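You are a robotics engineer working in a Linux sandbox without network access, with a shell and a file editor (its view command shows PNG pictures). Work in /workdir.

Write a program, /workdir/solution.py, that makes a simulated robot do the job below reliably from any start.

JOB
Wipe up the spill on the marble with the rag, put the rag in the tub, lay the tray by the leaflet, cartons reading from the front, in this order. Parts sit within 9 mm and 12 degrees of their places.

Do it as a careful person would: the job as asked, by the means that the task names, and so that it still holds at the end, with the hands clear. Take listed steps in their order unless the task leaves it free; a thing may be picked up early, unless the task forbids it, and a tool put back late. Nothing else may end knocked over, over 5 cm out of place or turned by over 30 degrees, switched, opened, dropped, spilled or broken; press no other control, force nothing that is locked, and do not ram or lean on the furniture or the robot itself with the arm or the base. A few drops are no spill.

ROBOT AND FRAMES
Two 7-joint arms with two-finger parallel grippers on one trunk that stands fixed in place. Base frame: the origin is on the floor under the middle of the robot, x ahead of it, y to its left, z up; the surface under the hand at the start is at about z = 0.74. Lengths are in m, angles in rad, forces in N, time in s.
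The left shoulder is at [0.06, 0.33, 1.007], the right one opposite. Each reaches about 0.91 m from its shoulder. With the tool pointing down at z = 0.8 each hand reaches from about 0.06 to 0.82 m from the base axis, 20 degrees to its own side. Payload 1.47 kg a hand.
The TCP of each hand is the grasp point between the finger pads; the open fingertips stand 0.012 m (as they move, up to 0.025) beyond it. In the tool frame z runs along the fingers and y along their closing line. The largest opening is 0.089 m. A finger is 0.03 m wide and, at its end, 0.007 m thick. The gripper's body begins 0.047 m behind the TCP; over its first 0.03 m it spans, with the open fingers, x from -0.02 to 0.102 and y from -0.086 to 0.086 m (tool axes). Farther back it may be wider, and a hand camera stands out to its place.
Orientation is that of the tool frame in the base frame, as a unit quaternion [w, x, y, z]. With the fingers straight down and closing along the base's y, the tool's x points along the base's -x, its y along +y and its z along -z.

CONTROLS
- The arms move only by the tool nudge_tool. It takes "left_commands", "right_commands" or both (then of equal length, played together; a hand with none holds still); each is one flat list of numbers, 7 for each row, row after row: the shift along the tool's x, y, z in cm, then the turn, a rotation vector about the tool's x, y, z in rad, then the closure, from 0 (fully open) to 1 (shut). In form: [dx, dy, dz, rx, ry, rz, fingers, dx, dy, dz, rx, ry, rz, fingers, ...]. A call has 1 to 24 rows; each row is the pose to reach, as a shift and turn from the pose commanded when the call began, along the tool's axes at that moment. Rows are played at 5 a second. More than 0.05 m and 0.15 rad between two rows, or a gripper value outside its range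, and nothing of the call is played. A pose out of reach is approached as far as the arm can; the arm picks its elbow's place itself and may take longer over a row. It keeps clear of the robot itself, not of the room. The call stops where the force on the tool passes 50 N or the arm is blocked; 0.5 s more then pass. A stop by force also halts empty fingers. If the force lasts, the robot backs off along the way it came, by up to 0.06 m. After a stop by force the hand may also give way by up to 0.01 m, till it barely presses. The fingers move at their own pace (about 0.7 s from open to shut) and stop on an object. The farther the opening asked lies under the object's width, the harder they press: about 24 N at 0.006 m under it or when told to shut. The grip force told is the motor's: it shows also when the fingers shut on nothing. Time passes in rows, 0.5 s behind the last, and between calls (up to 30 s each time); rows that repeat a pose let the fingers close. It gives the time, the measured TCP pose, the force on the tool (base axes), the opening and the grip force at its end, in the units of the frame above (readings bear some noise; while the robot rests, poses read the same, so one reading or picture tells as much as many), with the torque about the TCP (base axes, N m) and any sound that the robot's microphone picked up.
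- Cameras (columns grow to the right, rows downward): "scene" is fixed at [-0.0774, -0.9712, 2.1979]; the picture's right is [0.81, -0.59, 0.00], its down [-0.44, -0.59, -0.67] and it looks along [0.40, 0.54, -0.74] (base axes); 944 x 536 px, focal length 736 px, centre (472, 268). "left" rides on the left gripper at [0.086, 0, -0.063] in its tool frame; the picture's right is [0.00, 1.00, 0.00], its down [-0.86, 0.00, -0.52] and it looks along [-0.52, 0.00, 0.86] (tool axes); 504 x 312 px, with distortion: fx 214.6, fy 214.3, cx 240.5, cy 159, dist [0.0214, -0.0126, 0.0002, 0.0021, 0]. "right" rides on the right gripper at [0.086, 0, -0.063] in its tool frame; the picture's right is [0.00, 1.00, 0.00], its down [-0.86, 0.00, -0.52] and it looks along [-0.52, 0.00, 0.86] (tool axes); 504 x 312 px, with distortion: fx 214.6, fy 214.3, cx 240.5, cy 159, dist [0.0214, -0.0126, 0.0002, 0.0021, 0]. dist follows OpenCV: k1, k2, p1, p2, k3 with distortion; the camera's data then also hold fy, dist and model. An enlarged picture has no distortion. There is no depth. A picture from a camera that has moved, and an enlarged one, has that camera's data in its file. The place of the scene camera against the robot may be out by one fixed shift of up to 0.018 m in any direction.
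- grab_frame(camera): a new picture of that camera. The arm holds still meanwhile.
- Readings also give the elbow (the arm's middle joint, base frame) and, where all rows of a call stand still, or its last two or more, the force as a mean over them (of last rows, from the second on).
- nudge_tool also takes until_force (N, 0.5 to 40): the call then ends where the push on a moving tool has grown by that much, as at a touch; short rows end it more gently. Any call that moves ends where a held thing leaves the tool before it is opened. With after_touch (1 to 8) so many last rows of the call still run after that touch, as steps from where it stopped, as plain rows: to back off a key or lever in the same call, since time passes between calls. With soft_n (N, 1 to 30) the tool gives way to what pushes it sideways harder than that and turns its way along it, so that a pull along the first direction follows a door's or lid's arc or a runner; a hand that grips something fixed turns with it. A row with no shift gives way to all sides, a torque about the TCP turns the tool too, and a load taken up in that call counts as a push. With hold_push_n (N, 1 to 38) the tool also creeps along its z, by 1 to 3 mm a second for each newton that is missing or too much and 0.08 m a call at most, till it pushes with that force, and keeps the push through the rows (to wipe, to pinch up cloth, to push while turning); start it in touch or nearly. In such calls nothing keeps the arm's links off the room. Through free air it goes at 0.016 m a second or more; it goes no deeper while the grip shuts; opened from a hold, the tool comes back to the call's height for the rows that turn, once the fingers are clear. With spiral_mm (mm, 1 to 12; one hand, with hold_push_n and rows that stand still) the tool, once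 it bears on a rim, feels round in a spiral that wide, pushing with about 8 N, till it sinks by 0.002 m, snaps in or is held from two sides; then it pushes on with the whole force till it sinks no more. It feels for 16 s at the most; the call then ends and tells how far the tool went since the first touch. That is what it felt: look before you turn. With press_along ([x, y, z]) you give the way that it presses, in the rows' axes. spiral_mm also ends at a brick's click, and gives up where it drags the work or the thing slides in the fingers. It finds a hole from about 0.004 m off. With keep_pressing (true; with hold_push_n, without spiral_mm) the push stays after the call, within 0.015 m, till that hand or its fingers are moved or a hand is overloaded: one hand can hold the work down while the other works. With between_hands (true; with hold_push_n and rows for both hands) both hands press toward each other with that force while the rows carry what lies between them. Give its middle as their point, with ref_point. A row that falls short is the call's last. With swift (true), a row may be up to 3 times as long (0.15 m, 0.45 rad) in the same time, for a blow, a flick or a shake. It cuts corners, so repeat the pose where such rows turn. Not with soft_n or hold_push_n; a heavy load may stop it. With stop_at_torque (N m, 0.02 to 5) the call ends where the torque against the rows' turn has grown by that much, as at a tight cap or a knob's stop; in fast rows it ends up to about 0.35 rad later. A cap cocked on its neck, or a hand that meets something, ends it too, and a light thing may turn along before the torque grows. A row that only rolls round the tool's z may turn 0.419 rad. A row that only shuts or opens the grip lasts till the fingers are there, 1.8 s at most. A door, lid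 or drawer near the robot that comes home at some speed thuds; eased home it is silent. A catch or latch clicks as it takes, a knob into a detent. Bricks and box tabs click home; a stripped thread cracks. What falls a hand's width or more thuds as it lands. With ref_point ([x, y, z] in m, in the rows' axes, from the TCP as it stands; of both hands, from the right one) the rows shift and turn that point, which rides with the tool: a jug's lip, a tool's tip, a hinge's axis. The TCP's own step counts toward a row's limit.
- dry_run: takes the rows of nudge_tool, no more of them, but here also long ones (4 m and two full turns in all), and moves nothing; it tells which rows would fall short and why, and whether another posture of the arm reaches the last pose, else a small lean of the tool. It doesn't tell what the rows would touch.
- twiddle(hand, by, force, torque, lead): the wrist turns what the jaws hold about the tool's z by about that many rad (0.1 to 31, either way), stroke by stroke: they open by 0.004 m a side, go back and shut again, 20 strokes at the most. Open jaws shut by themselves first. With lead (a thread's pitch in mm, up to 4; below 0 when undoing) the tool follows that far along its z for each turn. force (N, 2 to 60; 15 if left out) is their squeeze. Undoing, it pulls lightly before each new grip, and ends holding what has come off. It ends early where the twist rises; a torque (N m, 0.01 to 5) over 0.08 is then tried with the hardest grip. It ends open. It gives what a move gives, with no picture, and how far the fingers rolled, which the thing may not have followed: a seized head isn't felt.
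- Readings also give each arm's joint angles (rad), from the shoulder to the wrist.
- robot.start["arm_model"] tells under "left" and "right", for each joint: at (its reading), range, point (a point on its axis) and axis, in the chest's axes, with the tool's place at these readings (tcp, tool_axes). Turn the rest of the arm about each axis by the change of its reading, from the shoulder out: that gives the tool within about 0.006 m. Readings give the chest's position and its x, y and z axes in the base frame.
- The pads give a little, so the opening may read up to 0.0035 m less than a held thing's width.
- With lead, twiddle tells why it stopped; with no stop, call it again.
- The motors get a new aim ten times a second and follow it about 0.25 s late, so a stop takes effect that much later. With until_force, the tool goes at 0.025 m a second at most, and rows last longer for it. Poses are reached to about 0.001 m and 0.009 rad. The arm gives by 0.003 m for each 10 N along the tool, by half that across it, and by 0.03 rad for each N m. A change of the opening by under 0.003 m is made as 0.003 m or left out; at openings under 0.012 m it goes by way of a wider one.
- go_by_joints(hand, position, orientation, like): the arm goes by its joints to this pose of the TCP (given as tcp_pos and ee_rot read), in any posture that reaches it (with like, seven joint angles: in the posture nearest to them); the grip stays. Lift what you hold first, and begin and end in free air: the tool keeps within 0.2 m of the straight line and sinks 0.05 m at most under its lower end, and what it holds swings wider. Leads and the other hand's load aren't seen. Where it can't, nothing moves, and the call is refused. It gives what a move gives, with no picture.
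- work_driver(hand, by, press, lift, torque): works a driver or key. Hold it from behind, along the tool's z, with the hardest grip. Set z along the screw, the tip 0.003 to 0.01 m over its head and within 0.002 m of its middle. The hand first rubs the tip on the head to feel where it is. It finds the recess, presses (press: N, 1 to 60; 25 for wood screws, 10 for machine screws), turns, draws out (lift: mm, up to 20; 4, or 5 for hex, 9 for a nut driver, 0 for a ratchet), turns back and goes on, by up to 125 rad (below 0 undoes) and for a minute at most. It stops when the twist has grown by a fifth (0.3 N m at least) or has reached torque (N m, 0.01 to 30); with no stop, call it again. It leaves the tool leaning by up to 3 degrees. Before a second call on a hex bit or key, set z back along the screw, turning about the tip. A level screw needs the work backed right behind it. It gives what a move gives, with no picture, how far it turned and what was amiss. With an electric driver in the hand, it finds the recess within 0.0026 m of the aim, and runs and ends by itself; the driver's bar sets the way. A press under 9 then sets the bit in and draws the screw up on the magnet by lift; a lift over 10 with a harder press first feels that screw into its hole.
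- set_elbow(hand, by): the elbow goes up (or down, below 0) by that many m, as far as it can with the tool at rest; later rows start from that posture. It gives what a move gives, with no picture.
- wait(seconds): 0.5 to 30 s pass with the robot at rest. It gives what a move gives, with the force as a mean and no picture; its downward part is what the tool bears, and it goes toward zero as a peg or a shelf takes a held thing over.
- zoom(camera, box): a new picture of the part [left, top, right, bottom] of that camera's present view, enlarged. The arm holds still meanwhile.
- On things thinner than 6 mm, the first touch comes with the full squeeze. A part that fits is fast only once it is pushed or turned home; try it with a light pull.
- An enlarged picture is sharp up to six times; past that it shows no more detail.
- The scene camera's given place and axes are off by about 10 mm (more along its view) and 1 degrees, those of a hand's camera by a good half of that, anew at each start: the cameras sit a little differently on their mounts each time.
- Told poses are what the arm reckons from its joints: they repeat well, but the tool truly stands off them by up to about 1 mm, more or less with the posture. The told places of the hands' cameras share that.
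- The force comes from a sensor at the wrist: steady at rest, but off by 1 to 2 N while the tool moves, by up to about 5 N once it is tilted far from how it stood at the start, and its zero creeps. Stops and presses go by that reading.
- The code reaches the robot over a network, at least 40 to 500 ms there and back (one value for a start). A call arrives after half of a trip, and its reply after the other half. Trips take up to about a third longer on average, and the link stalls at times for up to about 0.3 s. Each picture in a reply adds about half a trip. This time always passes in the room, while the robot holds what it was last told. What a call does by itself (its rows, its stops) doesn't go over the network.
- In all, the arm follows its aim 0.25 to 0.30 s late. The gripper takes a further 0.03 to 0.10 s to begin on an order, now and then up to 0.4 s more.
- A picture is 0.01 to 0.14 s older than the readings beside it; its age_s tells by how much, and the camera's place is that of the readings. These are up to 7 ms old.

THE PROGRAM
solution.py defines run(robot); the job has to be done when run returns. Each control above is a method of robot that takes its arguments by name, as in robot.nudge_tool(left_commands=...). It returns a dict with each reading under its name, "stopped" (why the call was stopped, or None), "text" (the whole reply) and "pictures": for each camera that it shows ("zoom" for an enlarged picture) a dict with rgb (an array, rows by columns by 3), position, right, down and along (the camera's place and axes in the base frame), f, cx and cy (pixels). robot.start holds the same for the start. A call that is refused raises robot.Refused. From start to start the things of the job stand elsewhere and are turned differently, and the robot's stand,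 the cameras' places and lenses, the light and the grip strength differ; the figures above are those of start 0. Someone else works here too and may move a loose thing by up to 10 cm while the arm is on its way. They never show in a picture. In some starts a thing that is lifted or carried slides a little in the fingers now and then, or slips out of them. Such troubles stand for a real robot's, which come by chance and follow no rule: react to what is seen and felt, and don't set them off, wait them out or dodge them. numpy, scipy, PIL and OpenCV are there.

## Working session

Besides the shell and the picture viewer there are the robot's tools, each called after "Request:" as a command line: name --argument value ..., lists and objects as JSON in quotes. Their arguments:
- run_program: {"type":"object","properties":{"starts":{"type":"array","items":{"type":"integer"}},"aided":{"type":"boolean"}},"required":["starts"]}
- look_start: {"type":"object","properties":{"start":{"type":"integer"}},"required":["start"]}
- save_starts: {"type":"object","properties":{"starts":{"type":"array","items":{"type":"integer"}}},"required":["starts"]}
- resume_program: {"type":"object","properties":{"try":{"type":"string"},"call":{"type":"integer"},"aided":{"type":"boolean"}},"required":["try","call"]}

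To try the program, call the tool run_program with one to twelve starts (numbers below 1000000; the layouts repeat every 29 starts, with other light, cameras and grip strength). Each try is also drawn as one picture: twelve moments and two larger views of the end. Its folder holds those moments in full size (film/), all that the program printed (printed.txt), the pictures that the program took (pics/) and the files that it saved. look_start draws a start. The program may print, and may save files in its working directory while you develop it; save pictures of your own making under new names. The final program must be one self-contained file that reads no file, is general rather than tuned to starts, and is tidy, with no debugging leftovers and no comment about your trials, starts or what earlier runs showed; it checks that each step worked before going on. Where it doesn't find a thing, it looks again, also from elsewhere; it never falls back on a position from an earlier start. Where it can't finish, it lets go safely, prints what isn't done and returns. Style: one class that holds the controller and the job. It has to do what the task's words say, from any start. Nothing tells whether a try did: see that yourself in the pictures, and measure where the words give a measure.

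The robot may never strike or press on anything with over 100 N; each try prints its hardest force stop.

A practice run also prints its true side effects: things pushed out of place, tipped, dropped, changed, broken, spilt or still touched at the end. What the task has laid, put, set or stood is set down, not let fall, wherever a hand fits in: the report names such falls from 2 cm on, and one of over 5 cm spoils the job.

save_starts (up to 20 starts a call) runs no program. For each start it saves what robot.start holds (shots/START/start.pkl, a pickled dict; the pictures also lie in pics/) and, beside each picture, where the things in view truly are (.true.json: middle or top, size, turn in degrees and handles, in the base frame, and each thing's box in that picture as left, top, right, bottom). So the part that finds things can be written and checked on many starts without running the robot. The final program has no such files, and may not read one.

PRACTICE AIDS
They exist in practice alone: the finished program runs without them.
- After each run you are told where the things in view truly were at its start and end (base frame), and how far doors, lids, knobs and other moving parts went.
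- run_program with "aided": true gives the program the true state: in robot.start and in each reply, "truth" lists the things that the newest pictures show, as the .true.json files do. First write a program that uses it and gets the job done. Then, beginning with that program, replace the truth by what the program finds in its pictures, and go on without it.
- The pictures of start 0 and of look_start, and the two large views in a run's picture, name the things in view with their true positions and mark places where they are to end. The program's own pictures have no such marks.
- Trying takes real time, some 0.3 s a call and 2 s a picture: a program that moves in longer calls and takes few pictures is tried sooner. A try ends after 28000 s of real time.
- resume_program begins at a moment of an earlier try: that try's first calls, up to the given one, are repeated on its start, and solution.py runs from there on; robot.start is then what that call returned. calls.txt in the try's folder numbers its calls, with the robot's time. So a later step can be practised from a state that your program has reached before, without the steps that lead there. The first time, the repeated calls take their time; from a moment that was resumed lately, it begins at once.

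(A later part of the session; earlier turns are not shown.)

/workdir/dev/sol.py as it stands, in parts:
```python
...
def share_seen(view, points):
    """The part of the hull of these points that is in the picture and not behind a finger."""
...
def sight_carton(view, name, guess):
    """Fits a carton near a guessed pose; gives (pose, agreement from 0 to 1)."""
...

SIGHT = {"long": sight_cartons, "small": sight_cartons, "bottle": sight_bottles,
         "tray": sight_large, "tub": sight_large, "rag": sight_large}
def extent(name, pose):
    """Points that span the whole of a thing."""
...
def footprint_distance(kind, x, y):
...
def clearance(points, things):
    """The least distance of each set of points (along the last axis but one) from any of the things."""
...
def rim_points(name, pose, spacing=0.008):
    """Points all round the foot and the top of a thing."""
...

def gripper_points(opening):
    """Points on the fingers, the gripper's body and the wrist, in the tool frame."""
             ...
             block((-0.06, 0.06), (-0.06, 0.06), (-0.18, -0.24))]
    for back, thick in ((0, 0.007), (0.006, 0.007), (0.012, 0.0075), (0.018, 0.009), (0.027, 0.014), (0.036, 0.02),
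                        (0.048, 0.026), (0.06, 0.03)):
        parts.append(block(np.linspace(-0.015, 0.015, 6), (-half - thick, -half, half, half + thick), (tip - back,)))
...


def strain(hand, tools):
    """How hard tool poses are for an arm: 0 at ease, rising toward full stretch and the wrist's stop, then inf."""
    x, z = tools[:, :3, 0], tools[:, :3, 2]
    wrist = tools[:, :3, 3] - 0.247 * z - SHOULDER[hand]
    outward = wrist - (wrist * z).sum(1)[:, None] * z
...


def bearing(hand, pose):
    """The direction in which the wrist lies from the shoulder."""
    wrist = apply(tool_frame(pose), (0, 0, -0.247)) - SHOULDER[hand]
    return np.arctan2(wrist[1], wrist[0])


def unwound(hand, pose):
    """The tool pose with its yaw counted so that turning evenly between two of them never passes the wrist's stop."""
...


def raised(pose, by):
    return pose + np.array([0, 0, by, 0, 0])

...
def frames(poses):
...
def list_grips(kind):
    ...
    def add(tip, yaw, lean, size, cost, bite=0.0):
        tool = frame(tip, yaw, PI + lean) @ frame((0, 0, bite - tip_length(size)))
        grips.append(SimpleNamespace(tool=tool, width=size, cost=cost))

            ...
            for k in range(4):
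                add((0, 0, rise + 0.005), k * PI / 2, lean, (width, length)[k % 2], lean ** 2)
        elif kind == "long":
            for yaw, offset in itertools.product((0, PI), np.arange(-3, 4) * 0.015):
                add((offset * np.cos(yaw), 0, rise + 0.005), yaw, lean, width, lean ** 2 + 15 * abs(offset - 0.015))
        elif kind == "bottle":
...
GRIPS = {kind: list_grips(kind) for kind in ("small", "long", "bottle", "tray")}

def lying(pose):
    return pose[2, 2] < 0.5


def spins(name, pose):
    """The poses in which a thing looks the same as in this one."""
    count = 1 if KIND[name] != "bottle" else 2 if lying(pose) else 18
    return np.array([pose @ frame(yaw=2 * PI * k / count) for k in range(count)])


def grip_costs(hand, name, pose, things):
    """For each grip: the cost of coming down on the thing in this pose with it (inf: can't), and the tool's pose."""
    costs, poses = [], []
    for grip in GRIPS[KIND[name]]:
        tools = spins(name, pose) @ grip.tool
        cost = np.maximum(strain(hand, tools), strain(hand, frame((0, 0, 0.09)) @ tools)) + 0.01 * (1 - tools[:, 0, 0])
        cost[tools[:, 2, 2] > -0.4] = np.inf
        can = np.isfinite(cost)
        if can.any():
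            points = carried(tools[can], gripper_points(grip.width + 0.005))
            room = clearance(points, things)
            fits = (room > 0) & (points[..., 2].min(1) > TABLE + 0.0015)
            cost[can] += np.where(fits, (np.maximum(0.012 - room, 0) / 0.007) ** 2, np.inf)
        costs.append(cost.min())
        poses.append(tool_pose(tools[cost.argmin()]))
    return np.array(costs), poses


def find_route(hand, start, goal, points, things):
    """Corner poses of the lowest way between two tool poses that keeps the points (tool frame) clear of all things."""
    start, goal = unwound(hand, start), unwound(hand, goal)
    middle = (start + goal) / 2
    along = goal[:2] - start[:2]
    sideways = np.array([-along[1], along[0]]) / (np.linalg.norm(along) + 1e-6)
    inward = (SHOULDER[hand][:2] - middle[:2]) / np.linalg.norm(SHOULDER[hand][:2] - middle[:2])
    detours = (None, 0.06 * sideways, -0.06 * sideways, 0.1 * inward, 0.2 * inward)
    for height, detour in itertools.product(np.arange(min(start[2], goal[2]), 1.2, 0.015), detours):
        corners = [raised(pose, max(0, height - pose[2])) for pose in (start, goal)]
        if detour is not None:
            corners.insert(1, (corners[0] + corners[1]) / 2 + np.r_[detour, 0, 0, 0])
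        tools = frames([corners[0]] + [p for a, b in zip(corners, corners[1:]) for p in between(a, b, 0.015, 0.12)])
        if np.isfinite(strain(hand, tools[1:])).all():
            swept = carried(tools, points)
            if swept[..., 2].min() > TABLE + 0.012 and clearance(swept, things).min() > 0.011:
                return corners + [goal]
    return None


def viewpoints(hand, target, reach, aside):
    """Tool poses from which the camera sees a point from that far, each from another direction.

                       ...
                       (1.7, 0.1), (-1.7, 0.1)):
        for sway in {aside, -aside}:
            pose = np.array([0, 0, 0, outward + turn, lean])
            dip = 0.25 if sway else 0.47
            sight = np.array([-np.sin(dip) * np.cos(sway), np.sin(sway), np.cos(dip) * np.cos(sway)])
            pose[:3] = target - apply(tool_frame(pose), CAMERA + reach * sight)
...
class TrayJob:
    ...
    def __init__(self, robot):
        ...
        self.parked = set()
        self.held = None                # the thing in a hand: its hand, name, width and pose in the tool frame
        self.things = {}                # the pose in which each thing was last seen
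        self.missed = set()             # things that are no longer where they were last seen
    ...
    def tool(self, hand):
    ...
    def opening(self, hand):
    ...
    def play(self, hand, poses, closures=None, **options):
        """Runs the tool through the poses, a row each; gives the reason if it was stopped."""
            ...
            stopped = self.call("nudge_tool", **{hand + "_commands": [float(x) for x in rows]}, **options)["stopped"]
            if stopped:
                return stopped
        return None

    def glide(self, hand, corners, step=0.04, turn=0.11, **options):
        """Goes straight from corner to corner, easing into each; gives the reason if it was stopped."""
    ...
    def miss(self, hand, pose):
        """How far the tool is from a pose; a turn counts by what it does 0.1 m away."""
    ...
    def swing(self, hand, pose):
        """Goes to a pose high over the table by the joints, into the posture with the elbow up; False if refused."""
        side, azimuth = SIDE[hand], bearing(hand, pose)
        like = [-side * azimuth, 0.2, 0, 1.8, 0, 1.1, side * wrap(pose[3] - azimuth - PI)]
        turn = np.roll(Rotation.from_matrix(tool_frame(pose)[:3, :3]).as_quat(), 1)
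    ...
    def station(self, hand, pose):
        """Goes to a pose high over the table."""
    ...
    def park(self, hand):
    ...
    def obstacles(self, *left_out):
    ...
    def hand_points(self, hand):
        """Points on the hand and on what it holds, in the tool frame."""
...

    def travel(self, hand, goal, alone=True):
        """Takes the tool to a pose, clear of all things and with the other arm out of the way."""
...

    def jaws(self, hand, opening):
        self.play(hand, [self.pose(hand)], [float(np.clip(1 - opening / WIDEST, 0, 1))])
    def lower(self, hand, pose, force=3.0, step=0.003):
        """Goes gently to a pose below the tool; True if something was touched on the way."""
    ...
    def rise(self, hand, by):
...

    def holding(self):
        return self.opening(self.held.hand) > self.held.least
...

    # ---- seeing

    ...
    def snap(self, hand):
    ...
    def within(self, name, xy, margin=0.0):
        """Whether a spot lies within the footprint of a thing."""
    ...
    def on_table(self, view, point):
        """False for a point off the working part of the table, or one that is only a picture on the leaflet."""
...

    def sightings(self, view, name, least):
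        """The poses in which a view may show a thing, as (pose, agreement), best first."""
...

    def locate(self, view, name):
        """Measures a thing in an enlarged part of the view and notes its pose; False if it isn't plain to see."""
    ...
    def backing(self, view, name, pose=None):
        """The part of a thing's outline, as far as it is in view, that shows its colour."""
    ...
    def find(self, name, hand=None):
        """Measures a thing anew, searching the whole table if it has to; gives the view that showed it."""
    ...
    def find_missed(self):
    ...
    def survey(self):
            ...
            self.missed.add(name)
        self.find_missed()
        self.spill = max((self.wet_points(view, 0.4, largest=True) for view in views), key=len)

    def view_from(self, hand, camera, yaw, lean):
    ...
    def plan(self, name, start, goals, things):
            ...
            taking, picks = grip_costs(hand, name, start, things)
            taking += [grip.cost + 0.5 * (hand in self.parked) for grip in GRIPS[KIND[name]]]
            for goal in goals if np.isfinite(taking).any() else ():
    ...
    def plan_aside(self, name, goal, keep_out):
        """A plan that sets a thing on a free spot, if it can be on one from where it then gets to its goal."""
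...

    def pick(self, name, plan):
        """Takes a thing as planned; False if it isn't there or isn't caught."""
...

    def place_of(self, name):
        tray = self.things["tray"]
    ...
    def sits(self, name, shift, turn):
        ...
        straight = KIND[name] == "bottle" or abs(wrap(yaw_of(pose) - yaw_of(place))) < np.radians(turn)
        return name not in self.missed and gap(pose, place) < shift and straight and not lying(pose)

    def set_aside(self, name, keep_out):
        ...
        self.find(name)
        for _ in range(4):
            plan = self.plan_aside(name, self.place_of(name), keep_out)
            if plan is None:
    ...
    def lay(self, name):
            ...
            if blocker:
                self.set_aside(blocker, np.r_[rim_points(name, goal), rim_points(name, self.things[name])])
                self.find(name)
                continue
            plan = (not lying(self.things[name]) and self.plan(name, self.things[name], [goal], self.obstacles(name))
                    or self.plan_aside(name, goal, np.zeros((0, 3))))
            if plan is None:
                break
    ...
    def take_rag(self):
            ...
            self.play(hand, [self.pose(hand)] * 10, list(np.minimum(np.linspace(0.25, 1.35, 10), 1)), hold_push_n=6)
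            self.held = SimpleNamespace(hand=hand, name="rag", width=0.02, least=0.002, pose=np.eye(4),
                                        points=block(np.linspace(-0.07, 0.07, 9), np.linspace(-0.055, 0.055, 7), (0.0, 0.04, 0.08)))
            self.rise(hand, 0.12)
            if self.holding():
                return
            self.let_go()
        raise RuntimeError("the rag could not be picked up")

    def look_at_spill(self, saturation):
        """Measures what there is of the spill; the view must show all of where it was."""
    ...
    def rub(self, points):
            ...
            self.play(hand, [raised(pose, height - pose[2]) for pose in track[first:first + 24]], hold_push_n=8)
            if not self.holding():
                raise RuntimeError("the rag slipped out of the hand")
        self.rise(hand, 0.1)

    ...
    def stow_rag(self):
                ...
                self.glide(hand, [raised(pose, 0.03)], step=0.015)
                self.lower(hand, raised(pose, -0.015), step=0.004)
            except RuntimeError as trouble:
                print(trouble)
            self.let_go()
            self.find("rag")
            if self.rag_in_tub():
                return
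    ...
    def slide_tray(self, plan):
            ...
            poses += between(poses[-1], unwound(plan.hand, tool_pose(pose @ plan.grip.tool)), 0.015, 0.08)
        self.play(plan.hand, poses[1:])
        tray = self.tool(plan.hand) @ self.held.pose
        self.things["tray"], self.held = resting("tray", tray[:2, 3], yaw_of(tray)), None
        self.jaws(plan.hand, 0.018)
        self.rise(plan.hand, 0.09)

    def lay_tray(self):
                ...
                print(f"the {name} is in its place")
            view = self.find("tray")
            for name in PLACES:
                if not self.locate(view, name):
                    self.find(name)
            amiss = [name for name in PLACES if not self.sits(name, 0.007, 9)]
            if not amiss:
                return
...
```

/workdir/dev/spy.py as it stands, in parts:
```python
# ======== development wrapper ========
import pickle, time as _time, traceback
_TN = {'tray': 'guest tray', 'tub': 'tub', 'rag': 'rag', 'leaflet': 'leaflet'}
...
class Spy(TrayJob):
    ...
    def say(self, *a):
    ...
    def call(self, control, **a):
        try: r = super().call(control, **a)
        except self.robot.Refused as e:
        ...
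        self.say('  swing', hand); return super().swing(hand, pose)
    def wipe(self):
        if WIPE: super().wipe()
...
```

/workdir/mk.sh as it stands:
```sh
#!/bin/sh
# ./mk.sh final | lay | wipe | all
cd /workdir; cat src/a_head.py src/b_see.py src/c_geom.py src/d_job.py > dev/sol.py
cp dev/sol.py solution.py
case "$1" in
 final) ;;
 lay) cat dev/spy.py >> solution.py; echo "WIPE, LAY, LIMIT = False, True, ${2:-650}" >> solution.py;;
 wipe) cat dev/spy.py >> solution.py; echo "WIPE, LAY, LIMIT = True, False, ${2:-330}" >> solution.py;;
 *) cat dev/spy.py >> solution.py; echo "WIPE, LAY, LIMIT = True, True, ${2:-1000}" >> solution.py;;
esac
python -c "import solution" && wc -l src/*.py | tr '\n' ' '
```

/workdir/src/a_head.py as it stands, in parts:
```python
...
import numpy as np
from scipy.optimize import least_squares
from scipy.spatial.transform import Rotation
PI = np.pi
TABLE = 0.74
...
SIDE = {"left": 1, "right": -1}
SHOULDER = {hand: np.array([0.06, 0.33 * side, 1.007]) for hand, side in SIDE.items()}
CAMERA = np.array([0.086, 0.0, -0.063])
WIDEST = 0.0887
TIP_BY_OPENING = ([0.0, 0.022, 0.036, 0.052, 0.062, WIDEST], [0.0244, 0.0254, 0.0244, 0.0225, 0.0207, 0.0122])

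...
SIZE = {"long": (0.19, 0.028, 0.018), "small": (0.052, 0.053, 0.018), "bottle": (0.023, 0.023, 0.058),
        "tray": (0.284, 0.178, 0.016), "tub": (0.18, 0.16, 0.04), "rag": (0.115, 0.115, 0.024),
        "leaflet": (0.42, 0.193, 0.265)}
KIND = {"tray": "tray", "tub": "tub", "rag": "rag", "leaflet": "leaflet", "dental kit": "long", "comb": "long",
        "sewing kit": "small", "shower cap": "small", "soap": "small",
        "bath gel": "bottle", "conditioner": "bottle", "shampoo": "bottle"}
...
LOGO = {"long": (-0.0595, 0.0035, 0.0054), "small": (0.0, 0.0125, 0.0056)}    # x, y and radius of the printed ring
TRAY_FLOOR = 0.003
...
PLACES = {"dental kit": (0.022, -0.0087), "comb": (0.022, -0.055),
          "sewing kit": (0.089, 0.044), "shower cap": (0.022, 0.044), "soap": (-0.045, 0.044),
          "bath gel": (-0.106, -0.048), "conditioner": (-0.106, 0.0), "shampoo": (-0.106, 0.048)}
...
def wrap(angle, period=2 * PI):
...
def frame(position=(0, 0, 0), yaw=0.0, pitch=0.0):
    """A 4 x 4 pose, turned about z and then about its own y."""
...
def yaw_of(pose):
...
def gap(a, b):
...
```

```bash
cd /workdir && python - <<'E'
import re
def sub(f,old,new):
    s=open(f).read(); assert s.count(old)==1,(f,old,s.count(old)); open(f,'w').write(s.replace(old,new))
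def between(f,a,b,new):
    s=open(f).read(); i=s.index(a); j=s.index(b,i); open(f,'w').write(s[:i]+new+s[j:])
A,B,C,D=['src/%s.py'%n for n in ('a_head','b_see','c_geom','d_job')]
sub(A,'from scipy.optimize import least_squares','from scipy.optimize import least_squares, linprog')
sub(C,'''((0, 0.007), (0.006, 0.007), (0.012, 0.0075), (0.018, 0.009), (0.027, 0.014), (0.036, 0.02),
                        (0.048, 0.026), (0.06, 0.03)):''','''((0, 0.007), (0.006, 0.009), (0.012, 0.0115), (0.018, 0.014), (0.027, 0.015), (0.036, 0.017),
                        (0.048, 0.024), (0.06, 0.03)):''')
sub(C,'add((0, 0, rise + 0.005), k','add((0, 0, rise + 0.0065), k')
sub(C,'0, rise + 0.005), yaw, lean','0, rise + 0.0065), yaw, lean')
sub(C,'grips.append(SimpleNamespace(tool=tool, width=size, cost=cost))','grips.append(SimpleNamespace(tool=tool, width=size, cost=cost, steep=abs(lean) > 1))')
between(C,'def grip_costs','def viewpoints','''def grip_costs(hand, name, pose, things):
    """For each grip: the cost of coming down on the thing in this pose with it (inf: can't), and the tool's pose."""
    costs, poses = [], []
    for grip in GRIPS[KIND[name]]:
        askew = spins(name, pose) @ grip.tool
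        options = [unwound(hand, tool_pose(tool)) for tool in askew]
        tools = frames(options)
        cost = np.maximum(strain(hand, tools), strain(hand, frame((0, 0, 0.09)) @ tools))
        cost += 0.01 * (1 - tools[:, 0, 0]) + 10 * abs(askew[:, 2, 1])
        cost[[abs(option[4]) > 1.15 or (option[4] > 0.8 and abs(sway(hand, option)) < 0.5) for option in options]] = np.inf
        can = np.isfinite(cost)
        if can.any():
            points = carried(tools[can], gripper_points(grip.width + 0.005))
            room = clearance(points, things) + 0.002
            fits = (room > 0) & (points[..., 2].min(1) > TABLE + 0.0015)
            cost[can] += np.where(fits, (np.maximum(0.012 - room, 0) / 0.007) ** 2, np.inf)
        costs.append(cost.min())
        poses.append(options[cost.argmin()])
    return np.array(costs), poses


def righted(pose):
    """The pose with the wrist over the same spot but the tool leaning little, so that the wrist can turn freely."""
    lean = min(pose[4], 0.4)
    shift = WRIST * (np.sin(pose[4]) - np.sin(lean)) * np.array([np.cos(pose[3]), np.sin(pose[3])])
    return np.array([*pose[:2] + shift, pose[2], pose[3], lean])


def find_route(hand, start, goal, points, things):
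    """Corner poses of the lowest way between two tool poses that keeps the points (tool frame) clear of all things."""
    start, goal = unwound(hand, start), unwound(hand, goal)
    along, inward = goal[:2] - start[:2], SHOULDER[hand][:2] - (start + goal)[:2] / 2
    sideways, inward = along[::-1] * (-1, 1) / (np.linalg.norm(along) + 1e-6), inward / np.linalg.norm(inward)
    detours = (None, 0.06 * sideways, -0.06 * sideways, 0.1 * inward, 0.2 * inward)
    turning = abs(sway(hand, start) - sway(hand, goal)) > 0.15
    for height, detour in itertools.product(np.arange(min(start[2], goal[2]), 1.2, 0.015), detours):
        ends = [raised(pose, max(0, height - pose[2])) for pose in (start, goal)]
        corners = [righted(pose) if turning and pose[4] > 0.5 else pose for pose in ends]
        if detour is not None:
            corners.insert(1, (corners[0] + corners[1]) / 2 + np.r_[detour, 0, 0, 0])
        corners = [ends[0]] + corners + [ends[1]]
        tools = frames([p for a, b in zip(corners, corners[1:]) for p in between(a, b, 0.015, 0.12)])
        if np.isfinite(strain(hand, tools[1:])).all():
            swept = carried(tools, points)
            if swept[..., 2].min() > TABLE + 0.012 and clearance(swept, things).min() > 0.011:
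                return corners + [goal]
    return None


''')
sub(C,'''        for sway in {aside, -aside}:
            pose = np.array([0, 0, 0, outward + turn, lean])
            dip = 0.25 if sway else 0.47
            sight = np.array([-np.sin(dip) * np.cos(sway), np.sin(sway), np.cos(dip) * np.cos(sway)])''','''        for side in {aside, -aside}:
            pose = np.array([0, 0, 0, outward + turn, lean])
            dip = 0.25 if side else 0.47
            sight = np.array([-np.sin(dip) * np.cos(side), np.sin(side), np.cos(dip) * np.cos(side)])''')
between(C,'def unwound','def raised','''def sway(hand, pose):
    """How far the tool's yaw is turned from the one at which the camera is on the side away from the shoulder."""
    return wrap(pose[3] - bearing(hand, pose) - PI)


def unwound(hand, pose):
    """The tool pose with its yaw counted so that turning evenly between two of them never passes the wrist's stop."""
    return np.array([*pose[:3], bearing(hand, pose) + PI + sway(hand, pose), pose[4]])


''')
sub(C,'tools[:, :3, 3] - 0.247 * z','tools[:, :3, 3] - WRIST * z'); sub(C,'(0, 0, -0.247)','(0, 0, -WRIST)')
sub(A,'WIDEST = 0.0887\n','WRIST = 0.247\nWIDEST = 0.0887\n')
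sub(C,'''def gripper_points(opening):''','''def lying(pose):
    return pose[2, 2] < 0.5


def flat(name, pose):
    """Whether a part stands upright on the marble or on the tray's floor."""
    return pose[2, 2] > 0.998 and pose[2, 3] < TABLE + TRAY_FLOOR + SIZE[KIND[name]][2] / 2 + 0.002


def surface(things, points):
    """How high the marble, or what lies on it, is under each point."""
    heights = np.full(len(points), TABLE)
    for name, pose in things.items():
        if KIND[name] in ("tray", "tub", "long", "small"):
            x, y, _ = apply(np.linalg.inv(frame(pose[:3, 3], yaw_of(pose))), points).T
            inside, top = -footprint_distance(KIND[name], x, y), pose[2, 3] + SIZE[KIND[name]][2] / 2
            if name in ("tray", "tub"):
                top = np.interp(inside, (0.004, 0.008), (top, TABLE + TRAY_FLOOR))
            heights = np.where(inside > 0, np.maximum(heights, top), heights)
    return heights


def settled(name, pose, things, eye):
    """How a part rests on the things under it, if it is where this pose is as seen from the eye."""
    length, width, height = SIZE[KIND[name]]
    if KIND[name] != "bottle":
        halves, turn = (length / 2 - 0.002, width / 2 - 0.002), 0
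    else:
        halves, height, turn = ((0.027, 0), width, PI / 2) if lying(pose) else ((0, 0), height, 0)
    sole = block(*[np.linspace(-half, half, 1 + int(half / 0.002)) for half in halves], (0,))
    level = frame(pose[:3, 3], yaw_of(pose))
    heights = surface(things, apply(level, sole))
    bounds = [(None, None)] + [(-0.6, 0.6) if half else (0, 0) for half in halves]
    z, dx, dy = (heights[0], 0, 0) if np.ptp(heights) == 0 else linprog(
        (1, 0, 0), -np.c_[np.ones(len(sole)), sole[:, :2]], -heights, bounds=bounds).x
    level[:3, :3] = level[:3, :3] @ Rotation.from_euler("YX", (-np.arctan(dx), np.arctan(dy))).as_matrix()
    level[:3, 3] = eye + (pose[:3, 3] - eye) * (z + height / 2 / level[2, 2] - eye[2]) / (pose[2, 3] - eye[2])
    return level @ frame(pitch=turn)


def gripper_points(opening):''')
sub(C,'''def lying(pose):
    return pose[2, 2] < 0.5


def spins''','def spins')
sub(B,'''SIGHT = {''','''def refit(view, name, pose):
    """Fits a part near a pose; gives (pose, agreement from 0 to 1)."""
    return (match_bottle if KIND[name] == "bottle" else sight_carton)(view, name, pose)


SIGHT = {''')

# ---- job
sub(D,'''        self.held = None                # the thing in a hand: its hand, name, width and pose in the tool frame
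''','''        self.held = None                # the thing in a hand: hand, name, width, where it was taken, its points
        self.unmoved = None             # a part that looked amiss from close by, but then was found as before
''')
sub(D,'''            if stopped:
                return stopped
        return None

    def glide''','''            if self.held and self.opening(self.held.hand) < self.held.least:
                raise RuntimeError(f"the {self.held.name} slipped out of the hand")
            if stopped:
                return stopped
        return None

    def glide''')
sub(D,'''        side, azimuth = SIDE[hand], bearing(hand, pose)
        like = [-side * azimuth, 0.2, 0, 1.8, 0, 1.1, side * wrap(pose[3] - azimuth - PI)]''','''        like = [-SIDE[hand] * bearing(hand, pose), 0.2, 0, 1.8, 0, 1.1, SIDE[hand] * sway(hand, pose)]''')
between(D,'    def travel','    def jaws','''    def untwist(self, hand):
        """Brings an empty hand up in front of the robot, and its arm into the usual posture."""
        home, here = np.array([0.42, 0.25 * SIDE[hand], 1.05, PI, 0.0]), self.pose(hand)
        self.glide(hand, find_route(hand, here, home, self.hand_points(hand), self.obstacles())
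                   or [raised(here, max(0.0, 0.95 - here[2]))])
        self.station(hand, home)

    def travel(self, hand, goal, alone=True):
        """Takes the tool to a pose, clear of all things and with the other arm out of the way."""
        if alone:
            self.park("left" if hand == "right" else "right")
        for attempt in range(3):
            joints = self.state[hand + "_joint angles"]
            route = find_route(hand, self.pose(hand), goal, self.hand_points(hand), self.obstacles())
            if not self.held and (route is None or attempt == 2 or abs(joints[2]) > 1.3 or abs(joints[4]) > 2.7):
                self.untwist(hand)
                route = find_route(hand, self.pose(hand), goal, self.hand_points(hand), self.obstacles())
            if route is None:
                break
            stopped = self.glide(hand, route, step=0.03 if self.held else 0.04)
            if not stopped and 0.0015 < self.miss(hand, goal) < 0.02:
                self.glide(hand, [goal])
            if self.miss(hand, goal) < 0.004:
                return
        raise RuntimeError(f"the {hand} hand found no way to {np.round(goal[:3], 2)}")

''')
between(D,'    def holding','    # ---- seeing','''    def release(self):
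        """Opens the hand and lifts it off what it held."""
        held, self.held = self.held, None
        thing = self.tool(held.hand) @ held.pose
        self.things[held.name] = thing if held.name in PLACES else resting(held.name, thing[:2, 3], yaw_of(thing))
        self.jaws(held.hand, held.width + {"rag": 0.04, "tray": 0.011}.get(held.name, 0.005))
        self.rise(held.hand, 0.09)

    def let_go(self):
        """Sets what is in the hand down where it was taken, else right here; what has slipped out counts as missed."""
        held = self.held
        for back in (True, False):
            if held and held.name != "tray" and self.opening(held.hand) >= held.least:
                try:
                    if back:
                        self.travel(held.hand, raised(held.origin, held.lift))
                    self.lower(held.hand, raised(self.pose(held.hand), TABLE + 0.015 - self.pose(held.hand)[2]))
                    break
                except RuntimeError as trouble:
                    print(trouble)
        if held:
            self.release()
            self.things[held.name] = resting(held.name, self.things[held.name][:2, 3], yaw_of(self.things[held.name]))
            self.missed.add(held.name)

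''')
between(D,'    def sightings','    def locate','''    def propped(self, view, name, pose):
        """Fits a part anew if it can't lie flat where it is seen, as on a rim; gives the sightings that come of it."""
        things = {other: known for other, known in self.obstacles(name).items() if other not in self.missed}
        rest = settled(name, pose, things, view.position)
        if abs(rest[2, 3] - pose[2, 3]) < 0.002:
            return []
        rest = settled(name, refit(view, name, rest)[0], things, view.position)
        pose, agreement = refit(view, name, rest)
        return [(pose, agreement + 0.04)]

    def sightings(self, view, name, least):
        """The poses in which a view may show a thing, as (pose, agreement), best first."""
        found = []
        if KIND[name] in LOGO and name in self.things and share_seen(view, extent(name, self.things[name])) > 0.5:
            found.append(sight_carton(view, name, self.things[name]))
        for level in range(3):
            found += [sighting for sighting in SIGHT[KIND[name]](view, name, level, self.floor_at)
                      if self.on_table(view, sighting[0][:3, 3])]
            if any(agreement > 0.93 for _, agreement in found):
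                break
        found.sort(key=lambda sighting: -sighting[1])
        for pose, agreement in found[:3]:
            if name in PLACES and agreement > 0.2:
                found += self.propped(view, name, pose)
        found = sorted((sighting for sighting in found if sighting[1] > least), key=lambda sighting: -sighting[1])
        return [s for k, s in enumerate(found) if all(gap(s[0], better[0]) > 0.03 for better in found[:k])]

''')
sub(D,'''            taking += [grip.cost + 0.5 * (hand in self.parked) for grip in GRIPS[KIND[name]]]''','''            taking += [np.inf if grip.steep and not lying(start) else grip.cost + 0.5 * (hand in self.parked)
                       for grip in GRIPS[KIND[name]]]''')
between(D,'    def pick','    def place_of','''    def still_there(self, hand, name):
        """Looks from close by whether a thing is where it was seen; gives its pose as now measured, else None."""
        view, known = self.snap(hand), self.things[name]
        if name in PLACES:
            pose, agreement = refit(view, name, known)
            if agreement > 0.72 and gap(pose, known) < 0.006 and abs(wrap(yaw_of(pose) - yaw_of(known))) < 0.1:
                return pose
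        if (name not in PLACES or name == self.unmoved) and self.backing(view, name) > 0.3:
            return known
        return None

    def pick(self, name, plan):
        """Takes a thing as planned; False if it isn't there or isn't caught."""
        hand, grip, known = plan.hand, plan.grip, self.things[name]
        self.travel(hand, raised(plan.pick, 0.09))
        now = self.still_there(hand, name)
        if now is None:
            return False
        grasp = plan.pick + np.r_[(now - known)[:2, 3] * 0.6 * flat(name, known), 0, 0, 0]
        sides = np.arange(0.0025, 0.0086, 0.0005)
        room = [clearance(carried(frames([grasp]), gripper_points(grip.width + 2 * side)), self.obstacles(name))[0] + 0.002
                for side in sides]
        self.jaws(hand, grip.width + 2 * sides[np.argmax(np.minimum(sides, room))])
        top = extent(name, known)[:, 2].max() + tip_length(grip.width) + 0.015 * np.sin(abs(grasp[4])) + 0.006
        self.glide(hand, [raised(grasp, top - grasp[2])], step=0.02)
        if self.still_there(hand, name) is not None:
            self.lower(hand, grasp, force=4, step=0.004)
            if self.miss(hand, grasp) < 0.005:
                self.jaws(hand, max(0.0, grip.width - 0.008))
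                if abs(self.opening(hand) - grip.width + 0.001) < 0.004:
                    inside = np.linalg.inv(grip.tool)
                    self.held = SimpleNamespace(hand=hand, name=name, width=grip.width, least=grip.width - 0.0065, pose=inside,
                                                origin=grasp, lift=0.035, points=rim_points(name, inside))
                    return True
                self.jaws(hand, max(self.opening(hand), grip.width) + 0.006)
        self.rise(hand, 0.09)
        return False

    def put(self, plan):
        """Carries the part in the hand to the plan's goal and sets it down there."""
        hand, place = plan.hand, plan.place
        self.rise(hand, 0.035)
        self.travel(hand, raised(place, 0.032))
        self.glide(hand, [raised(place, 0.024)], step=0.02)
        if not self.lower(hand, raised(place, 0.004), step=0.004):
            self.lower(hand, raised(place, -0.008), step=0.0015)
        if self.pose(hand)[2] > place[2] + 0.005 and self.within("tray", plan.goal[:2, 3]):
            self.rise(hand, 0.02)
            raise RuntimeError(f"the {self.held.name} met something above its place")
        self.release()

    def look_over(self, names):
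        """Measures the tray and these parts, from one place as far as it can."""
        view = self.find("tray")
        for name in [name for name in names if not self.locate(view, name)]:
            self.find(name)

    def carry_out(self, name, plan):
        """Moves a part as planned and sees where it ends, and after a mishap also how things lie on the tray."""
        before, names = self.things[name], [name]
        try:
            if self.pick(name, plan):
                self.put(plan)
        except RuntimeError as trouble:
            print(trouble)
            self.let_go()
            names = [other for other in PLACES if other != name and self.within("tray", self.things[other][:2, 3])] + names
        if len(names) > 1 or self.within("tray", self.things[name][:2, 3], 0.03):
            self.look_over(names)
        else:
            self.find(name)
        self.unmoved = name if gap(self.things[name], before) < 0.004 else None

''')
sub(D,'''        return name not in self.missed and gap(pose, place) < shift and straight and not lying(pose)''','''        return name not in self.missed and gap(pose, place) < shift and straight and flat(name, pose)''')
sub(D,'''            plan = (not lying(self.things[name]) and self.plan(name, self.things[name], [goal], self.obstacles(name))
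                    or self.plan_aside(name, goal, np.zeros((0, 3))))
''','''            plan = self.plan(name, self.things[name], [goal], self.obstacles(name))
            if plan is None or not flat(name, self.things[name]):
                plan = self.plan_aside(name, goal, np.zeros((0, 3))) or plan
''')
sub(D,'''            self.held = SimpleNamespace(hand=hand, name="rag", width=0.02, least=0.002, pose=np.eye(4),
                                        points=block(np.linspace(-0.07, 0.07, 9), np.linspace(-0.055, 0.055, 7), (0.0, 0.04, 0.08)))
            self.rise(hand, 0.12)
            if self.holding():
                return
            self.let_go()
''','''            self.rise(hand, 0.12)
            if self.opening(hand) > 0.002:
                hanging = block(np.linspace(-0.07, 0.07, 9), np.linspace(-0.055, 0.055, 7), (0.0, 0.04, 0.08))
                self.held = SimpleNamespace(hand=hand, name="rag", width=0.02, least=0.002, pose=np.eye(4), origin=pose,
                                            lift=0.12, points=hanging)
                return
''')
sub(D,'''            if not self.holding():
                raise RuntimeError("the rag slipped out of the hand")
''','')
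sub(D,'''                self.lower(hand, raised(pose, -0.015), step=0.004)
            except RuntimeError as trouble:
                print(trouble)
            self.let_go()
''','''                self.lower(hand, raised(pose, -0.015), step=0.004)
                self.release()
            except RuntimeError as trouble:
                print(trouble)
                self.let_go()
''')
sub(D,'''        self.play(plan.hand, poses[1:])
        tray = self.tool(plan.hand) @ self.held.pose
        self.things["tray"], self.held = resting("tray", tray[:2, 3], yaw_of(tray)), None
        self.jaws(plan.hand, 0.018)
        self.rise(plan.hand, 0.09)
''','''        try:
            self.play(plan.hand, poses[1:])
        except RuntimeError as trouble:
            print(trouble)
        self.release()
''')
sub(D,'''            view = self.find("tray")
            for name in PLACES:
                if not self.locate(view, name):
                    self.find(name)
            amiss = [name for name in PLACES if not self.sits(name, 0.007, 9)]
''','''            self.look_over(PLACES)
            amiss = [name for name in PLACES if not self.sits(name, *((0.005, 6) if turn == 0 else (0.007, 9)))]
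''')
sub(D,'''        for _ in range(4):
            for name in amiss:''','''        for turn in range(4):
            for name in amiss:''')
E
./mk.sh wipe 230
```

```text
  241 src/a_head.py   294 src/b_see.py   246 src/c_geom.py   806 src/d_job.py  1587 total 
```

```bash
cd /workdir && cat > dev/ed.py <<'E'
def sub(f,old,new):
    s=open(f).read(); assert s.count(old)==1,(f,old,s.count(old)); open(f,'w').write(s.replace(old,new))
def between(f,a,b,new):
    s=open(f).read(); i=s.index(a); j=s.index(b,i); open(f,'w').write(s[:i]+new+s[j:])
A,B,C,D=['/workdir/src/%s.py'%n for n in ('a_head','b_see','c_geom','d_job')]
S='/workdir/dev/spy.py'
E
PYTHONPATH=dev python - <<'E'
from ed import *
sub(D,'''            if self.held and self.opening(self.held.hand) < self.held.least:
                raise''','''            if self.held and (self.opening(self.held.hand) < self.held.least or "left the tool" in (stopped or "")):
                self.held.least = np.inf
                raise''')
sub(D,'''        if len(names) > 1 or self.within("tray", self.things[name][:2, 3], 0.03):
            self.look_over(names)
        else:
            self.find(name)
        self.unmoved''','''        self.look_over(names)
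        self.unmoved''')
between(D,'    def look_over','    def carry_out','''    def look_over(self, names):
        """Measures these parts; those on the tray together with it, from one place as far as it can."""
        on_tray = [name for name in names if self.within("tray", self.things[name][:2, 3], 0.03)]
        view = self.find("tray") if on_tray else None
        for name in [name for name in names if not (name in on_tray and self.locate(view, name))]:
            self.find(name)

''')
sub(D,'''        self.find_missed()
        self.find(name)
        for attempt in range(10):''','''        self.find_missed()
        self.look_over([name])
        for attempt in range(10):''')
sub(D,'''rim_points(name, self.things[name])])
                self.find(name)''','''rim_points(name, self.things[name])])
                self.look_over([name])''')
sub(S,'''        try: r = super().call(control, **a)''','''        if time.time() - self.t0 > REAL: raise KeyboardInterrupt('too long')
        try: r = super().call(control, **a)''')
sub(S,'import pickle, time as _time, traceback','import pickle, time, time as _time, traceback\nREAL = 3000')
sub(S,'''    def wipe(self):''','''    def untwist(self, hand):
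        self.say('  untwist', hand, self.state[hand + '_joint angles']); super().untwist(hand)
    def rub(self, points):
        self.say('rub', len(points), self.opening(self.held.hand)); super().rub(points); self.say('rubbed', self.opening(self.held.hand))
    def release(self):
        self.say('  release', self.held.name, self.pose(self.held.hand).round(3)); super().release()
    def wipe(self):''')
E
./mk.sh wipe 230; cat tmp/lay.py | head -30
```

```text
  241 src/a_head.py   294 src/b_see.py   246 src/c_geom.py   805 src/d_job.py  1586 total import sys; sys.path.insert(0,'dev')
import numpy as np, cv2
from data import truth
col={'guest tray':(230,210,200),'dental kit carton':(20,20,20),'comb carton':(160,60,110),'soap carton':(200,60,20),'shower cap carton':(40,80,140),'sewing kit carton':(60,130,20),'shampoo bottle':(40,200,120),'conditioner bottle':(170,130,240),'bath gel bottle':(20,160,240),'leaflet':(150,150,150),'tub':(30,50,190)}
ims=[]
for s in range(29):
    T=truth(s); im=np.full((200,380,3),255,np.uint8)
    px=lambda p:(int((0.7-p[1])*300),int((1.0-p[0])*300))
    for n,t in T.items():
        if n=='rag':
            cv2.fillPoly(im,[np.array([px(c) for c in t['corners']])],(0,230,230)); c=t['centre']; cv2.circle(im,px([c[0]-0.003,c[1]+0.15]),13,(20,90,150),1); continue
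        if n not in col: continue
        c=np.array(t.get('centre',t.get('top')))[:2]; a=np.radians(t['yaw']); ex=np.array([np.cos(a),np.sin(a)]); ey=np.array([-ex[1],ex[0]])
        P=[c+i*ex*t['size'][0]/2+j*ey*t['size'][1]/2 for i,j in((1,1),(1,-1),(-1,-1),(-1,1))]
        cv2.fillPoly(im,[np.array([px(p) for p in P])],col[n])
        if 'tray' in n or 'carton' in n: cv2.line(im,px(c),px(c+ey*0.03),(0,0,255),1)
    cv2.putText(im,'%d  tray %d'%(s,T['guest tray']['yaw']),(3,14),0,0.45,(0,0,0),1); cv2.rectangle(im,(0,0),(379,199),(0,0,0),1); ims.append(im)
ims.append(ims[0]*0+255)
cv2.imwrite('tmp/a.png',np.vstack([np.hstack(ims[i:i+5]) for i in range(0,30,5)]))
```

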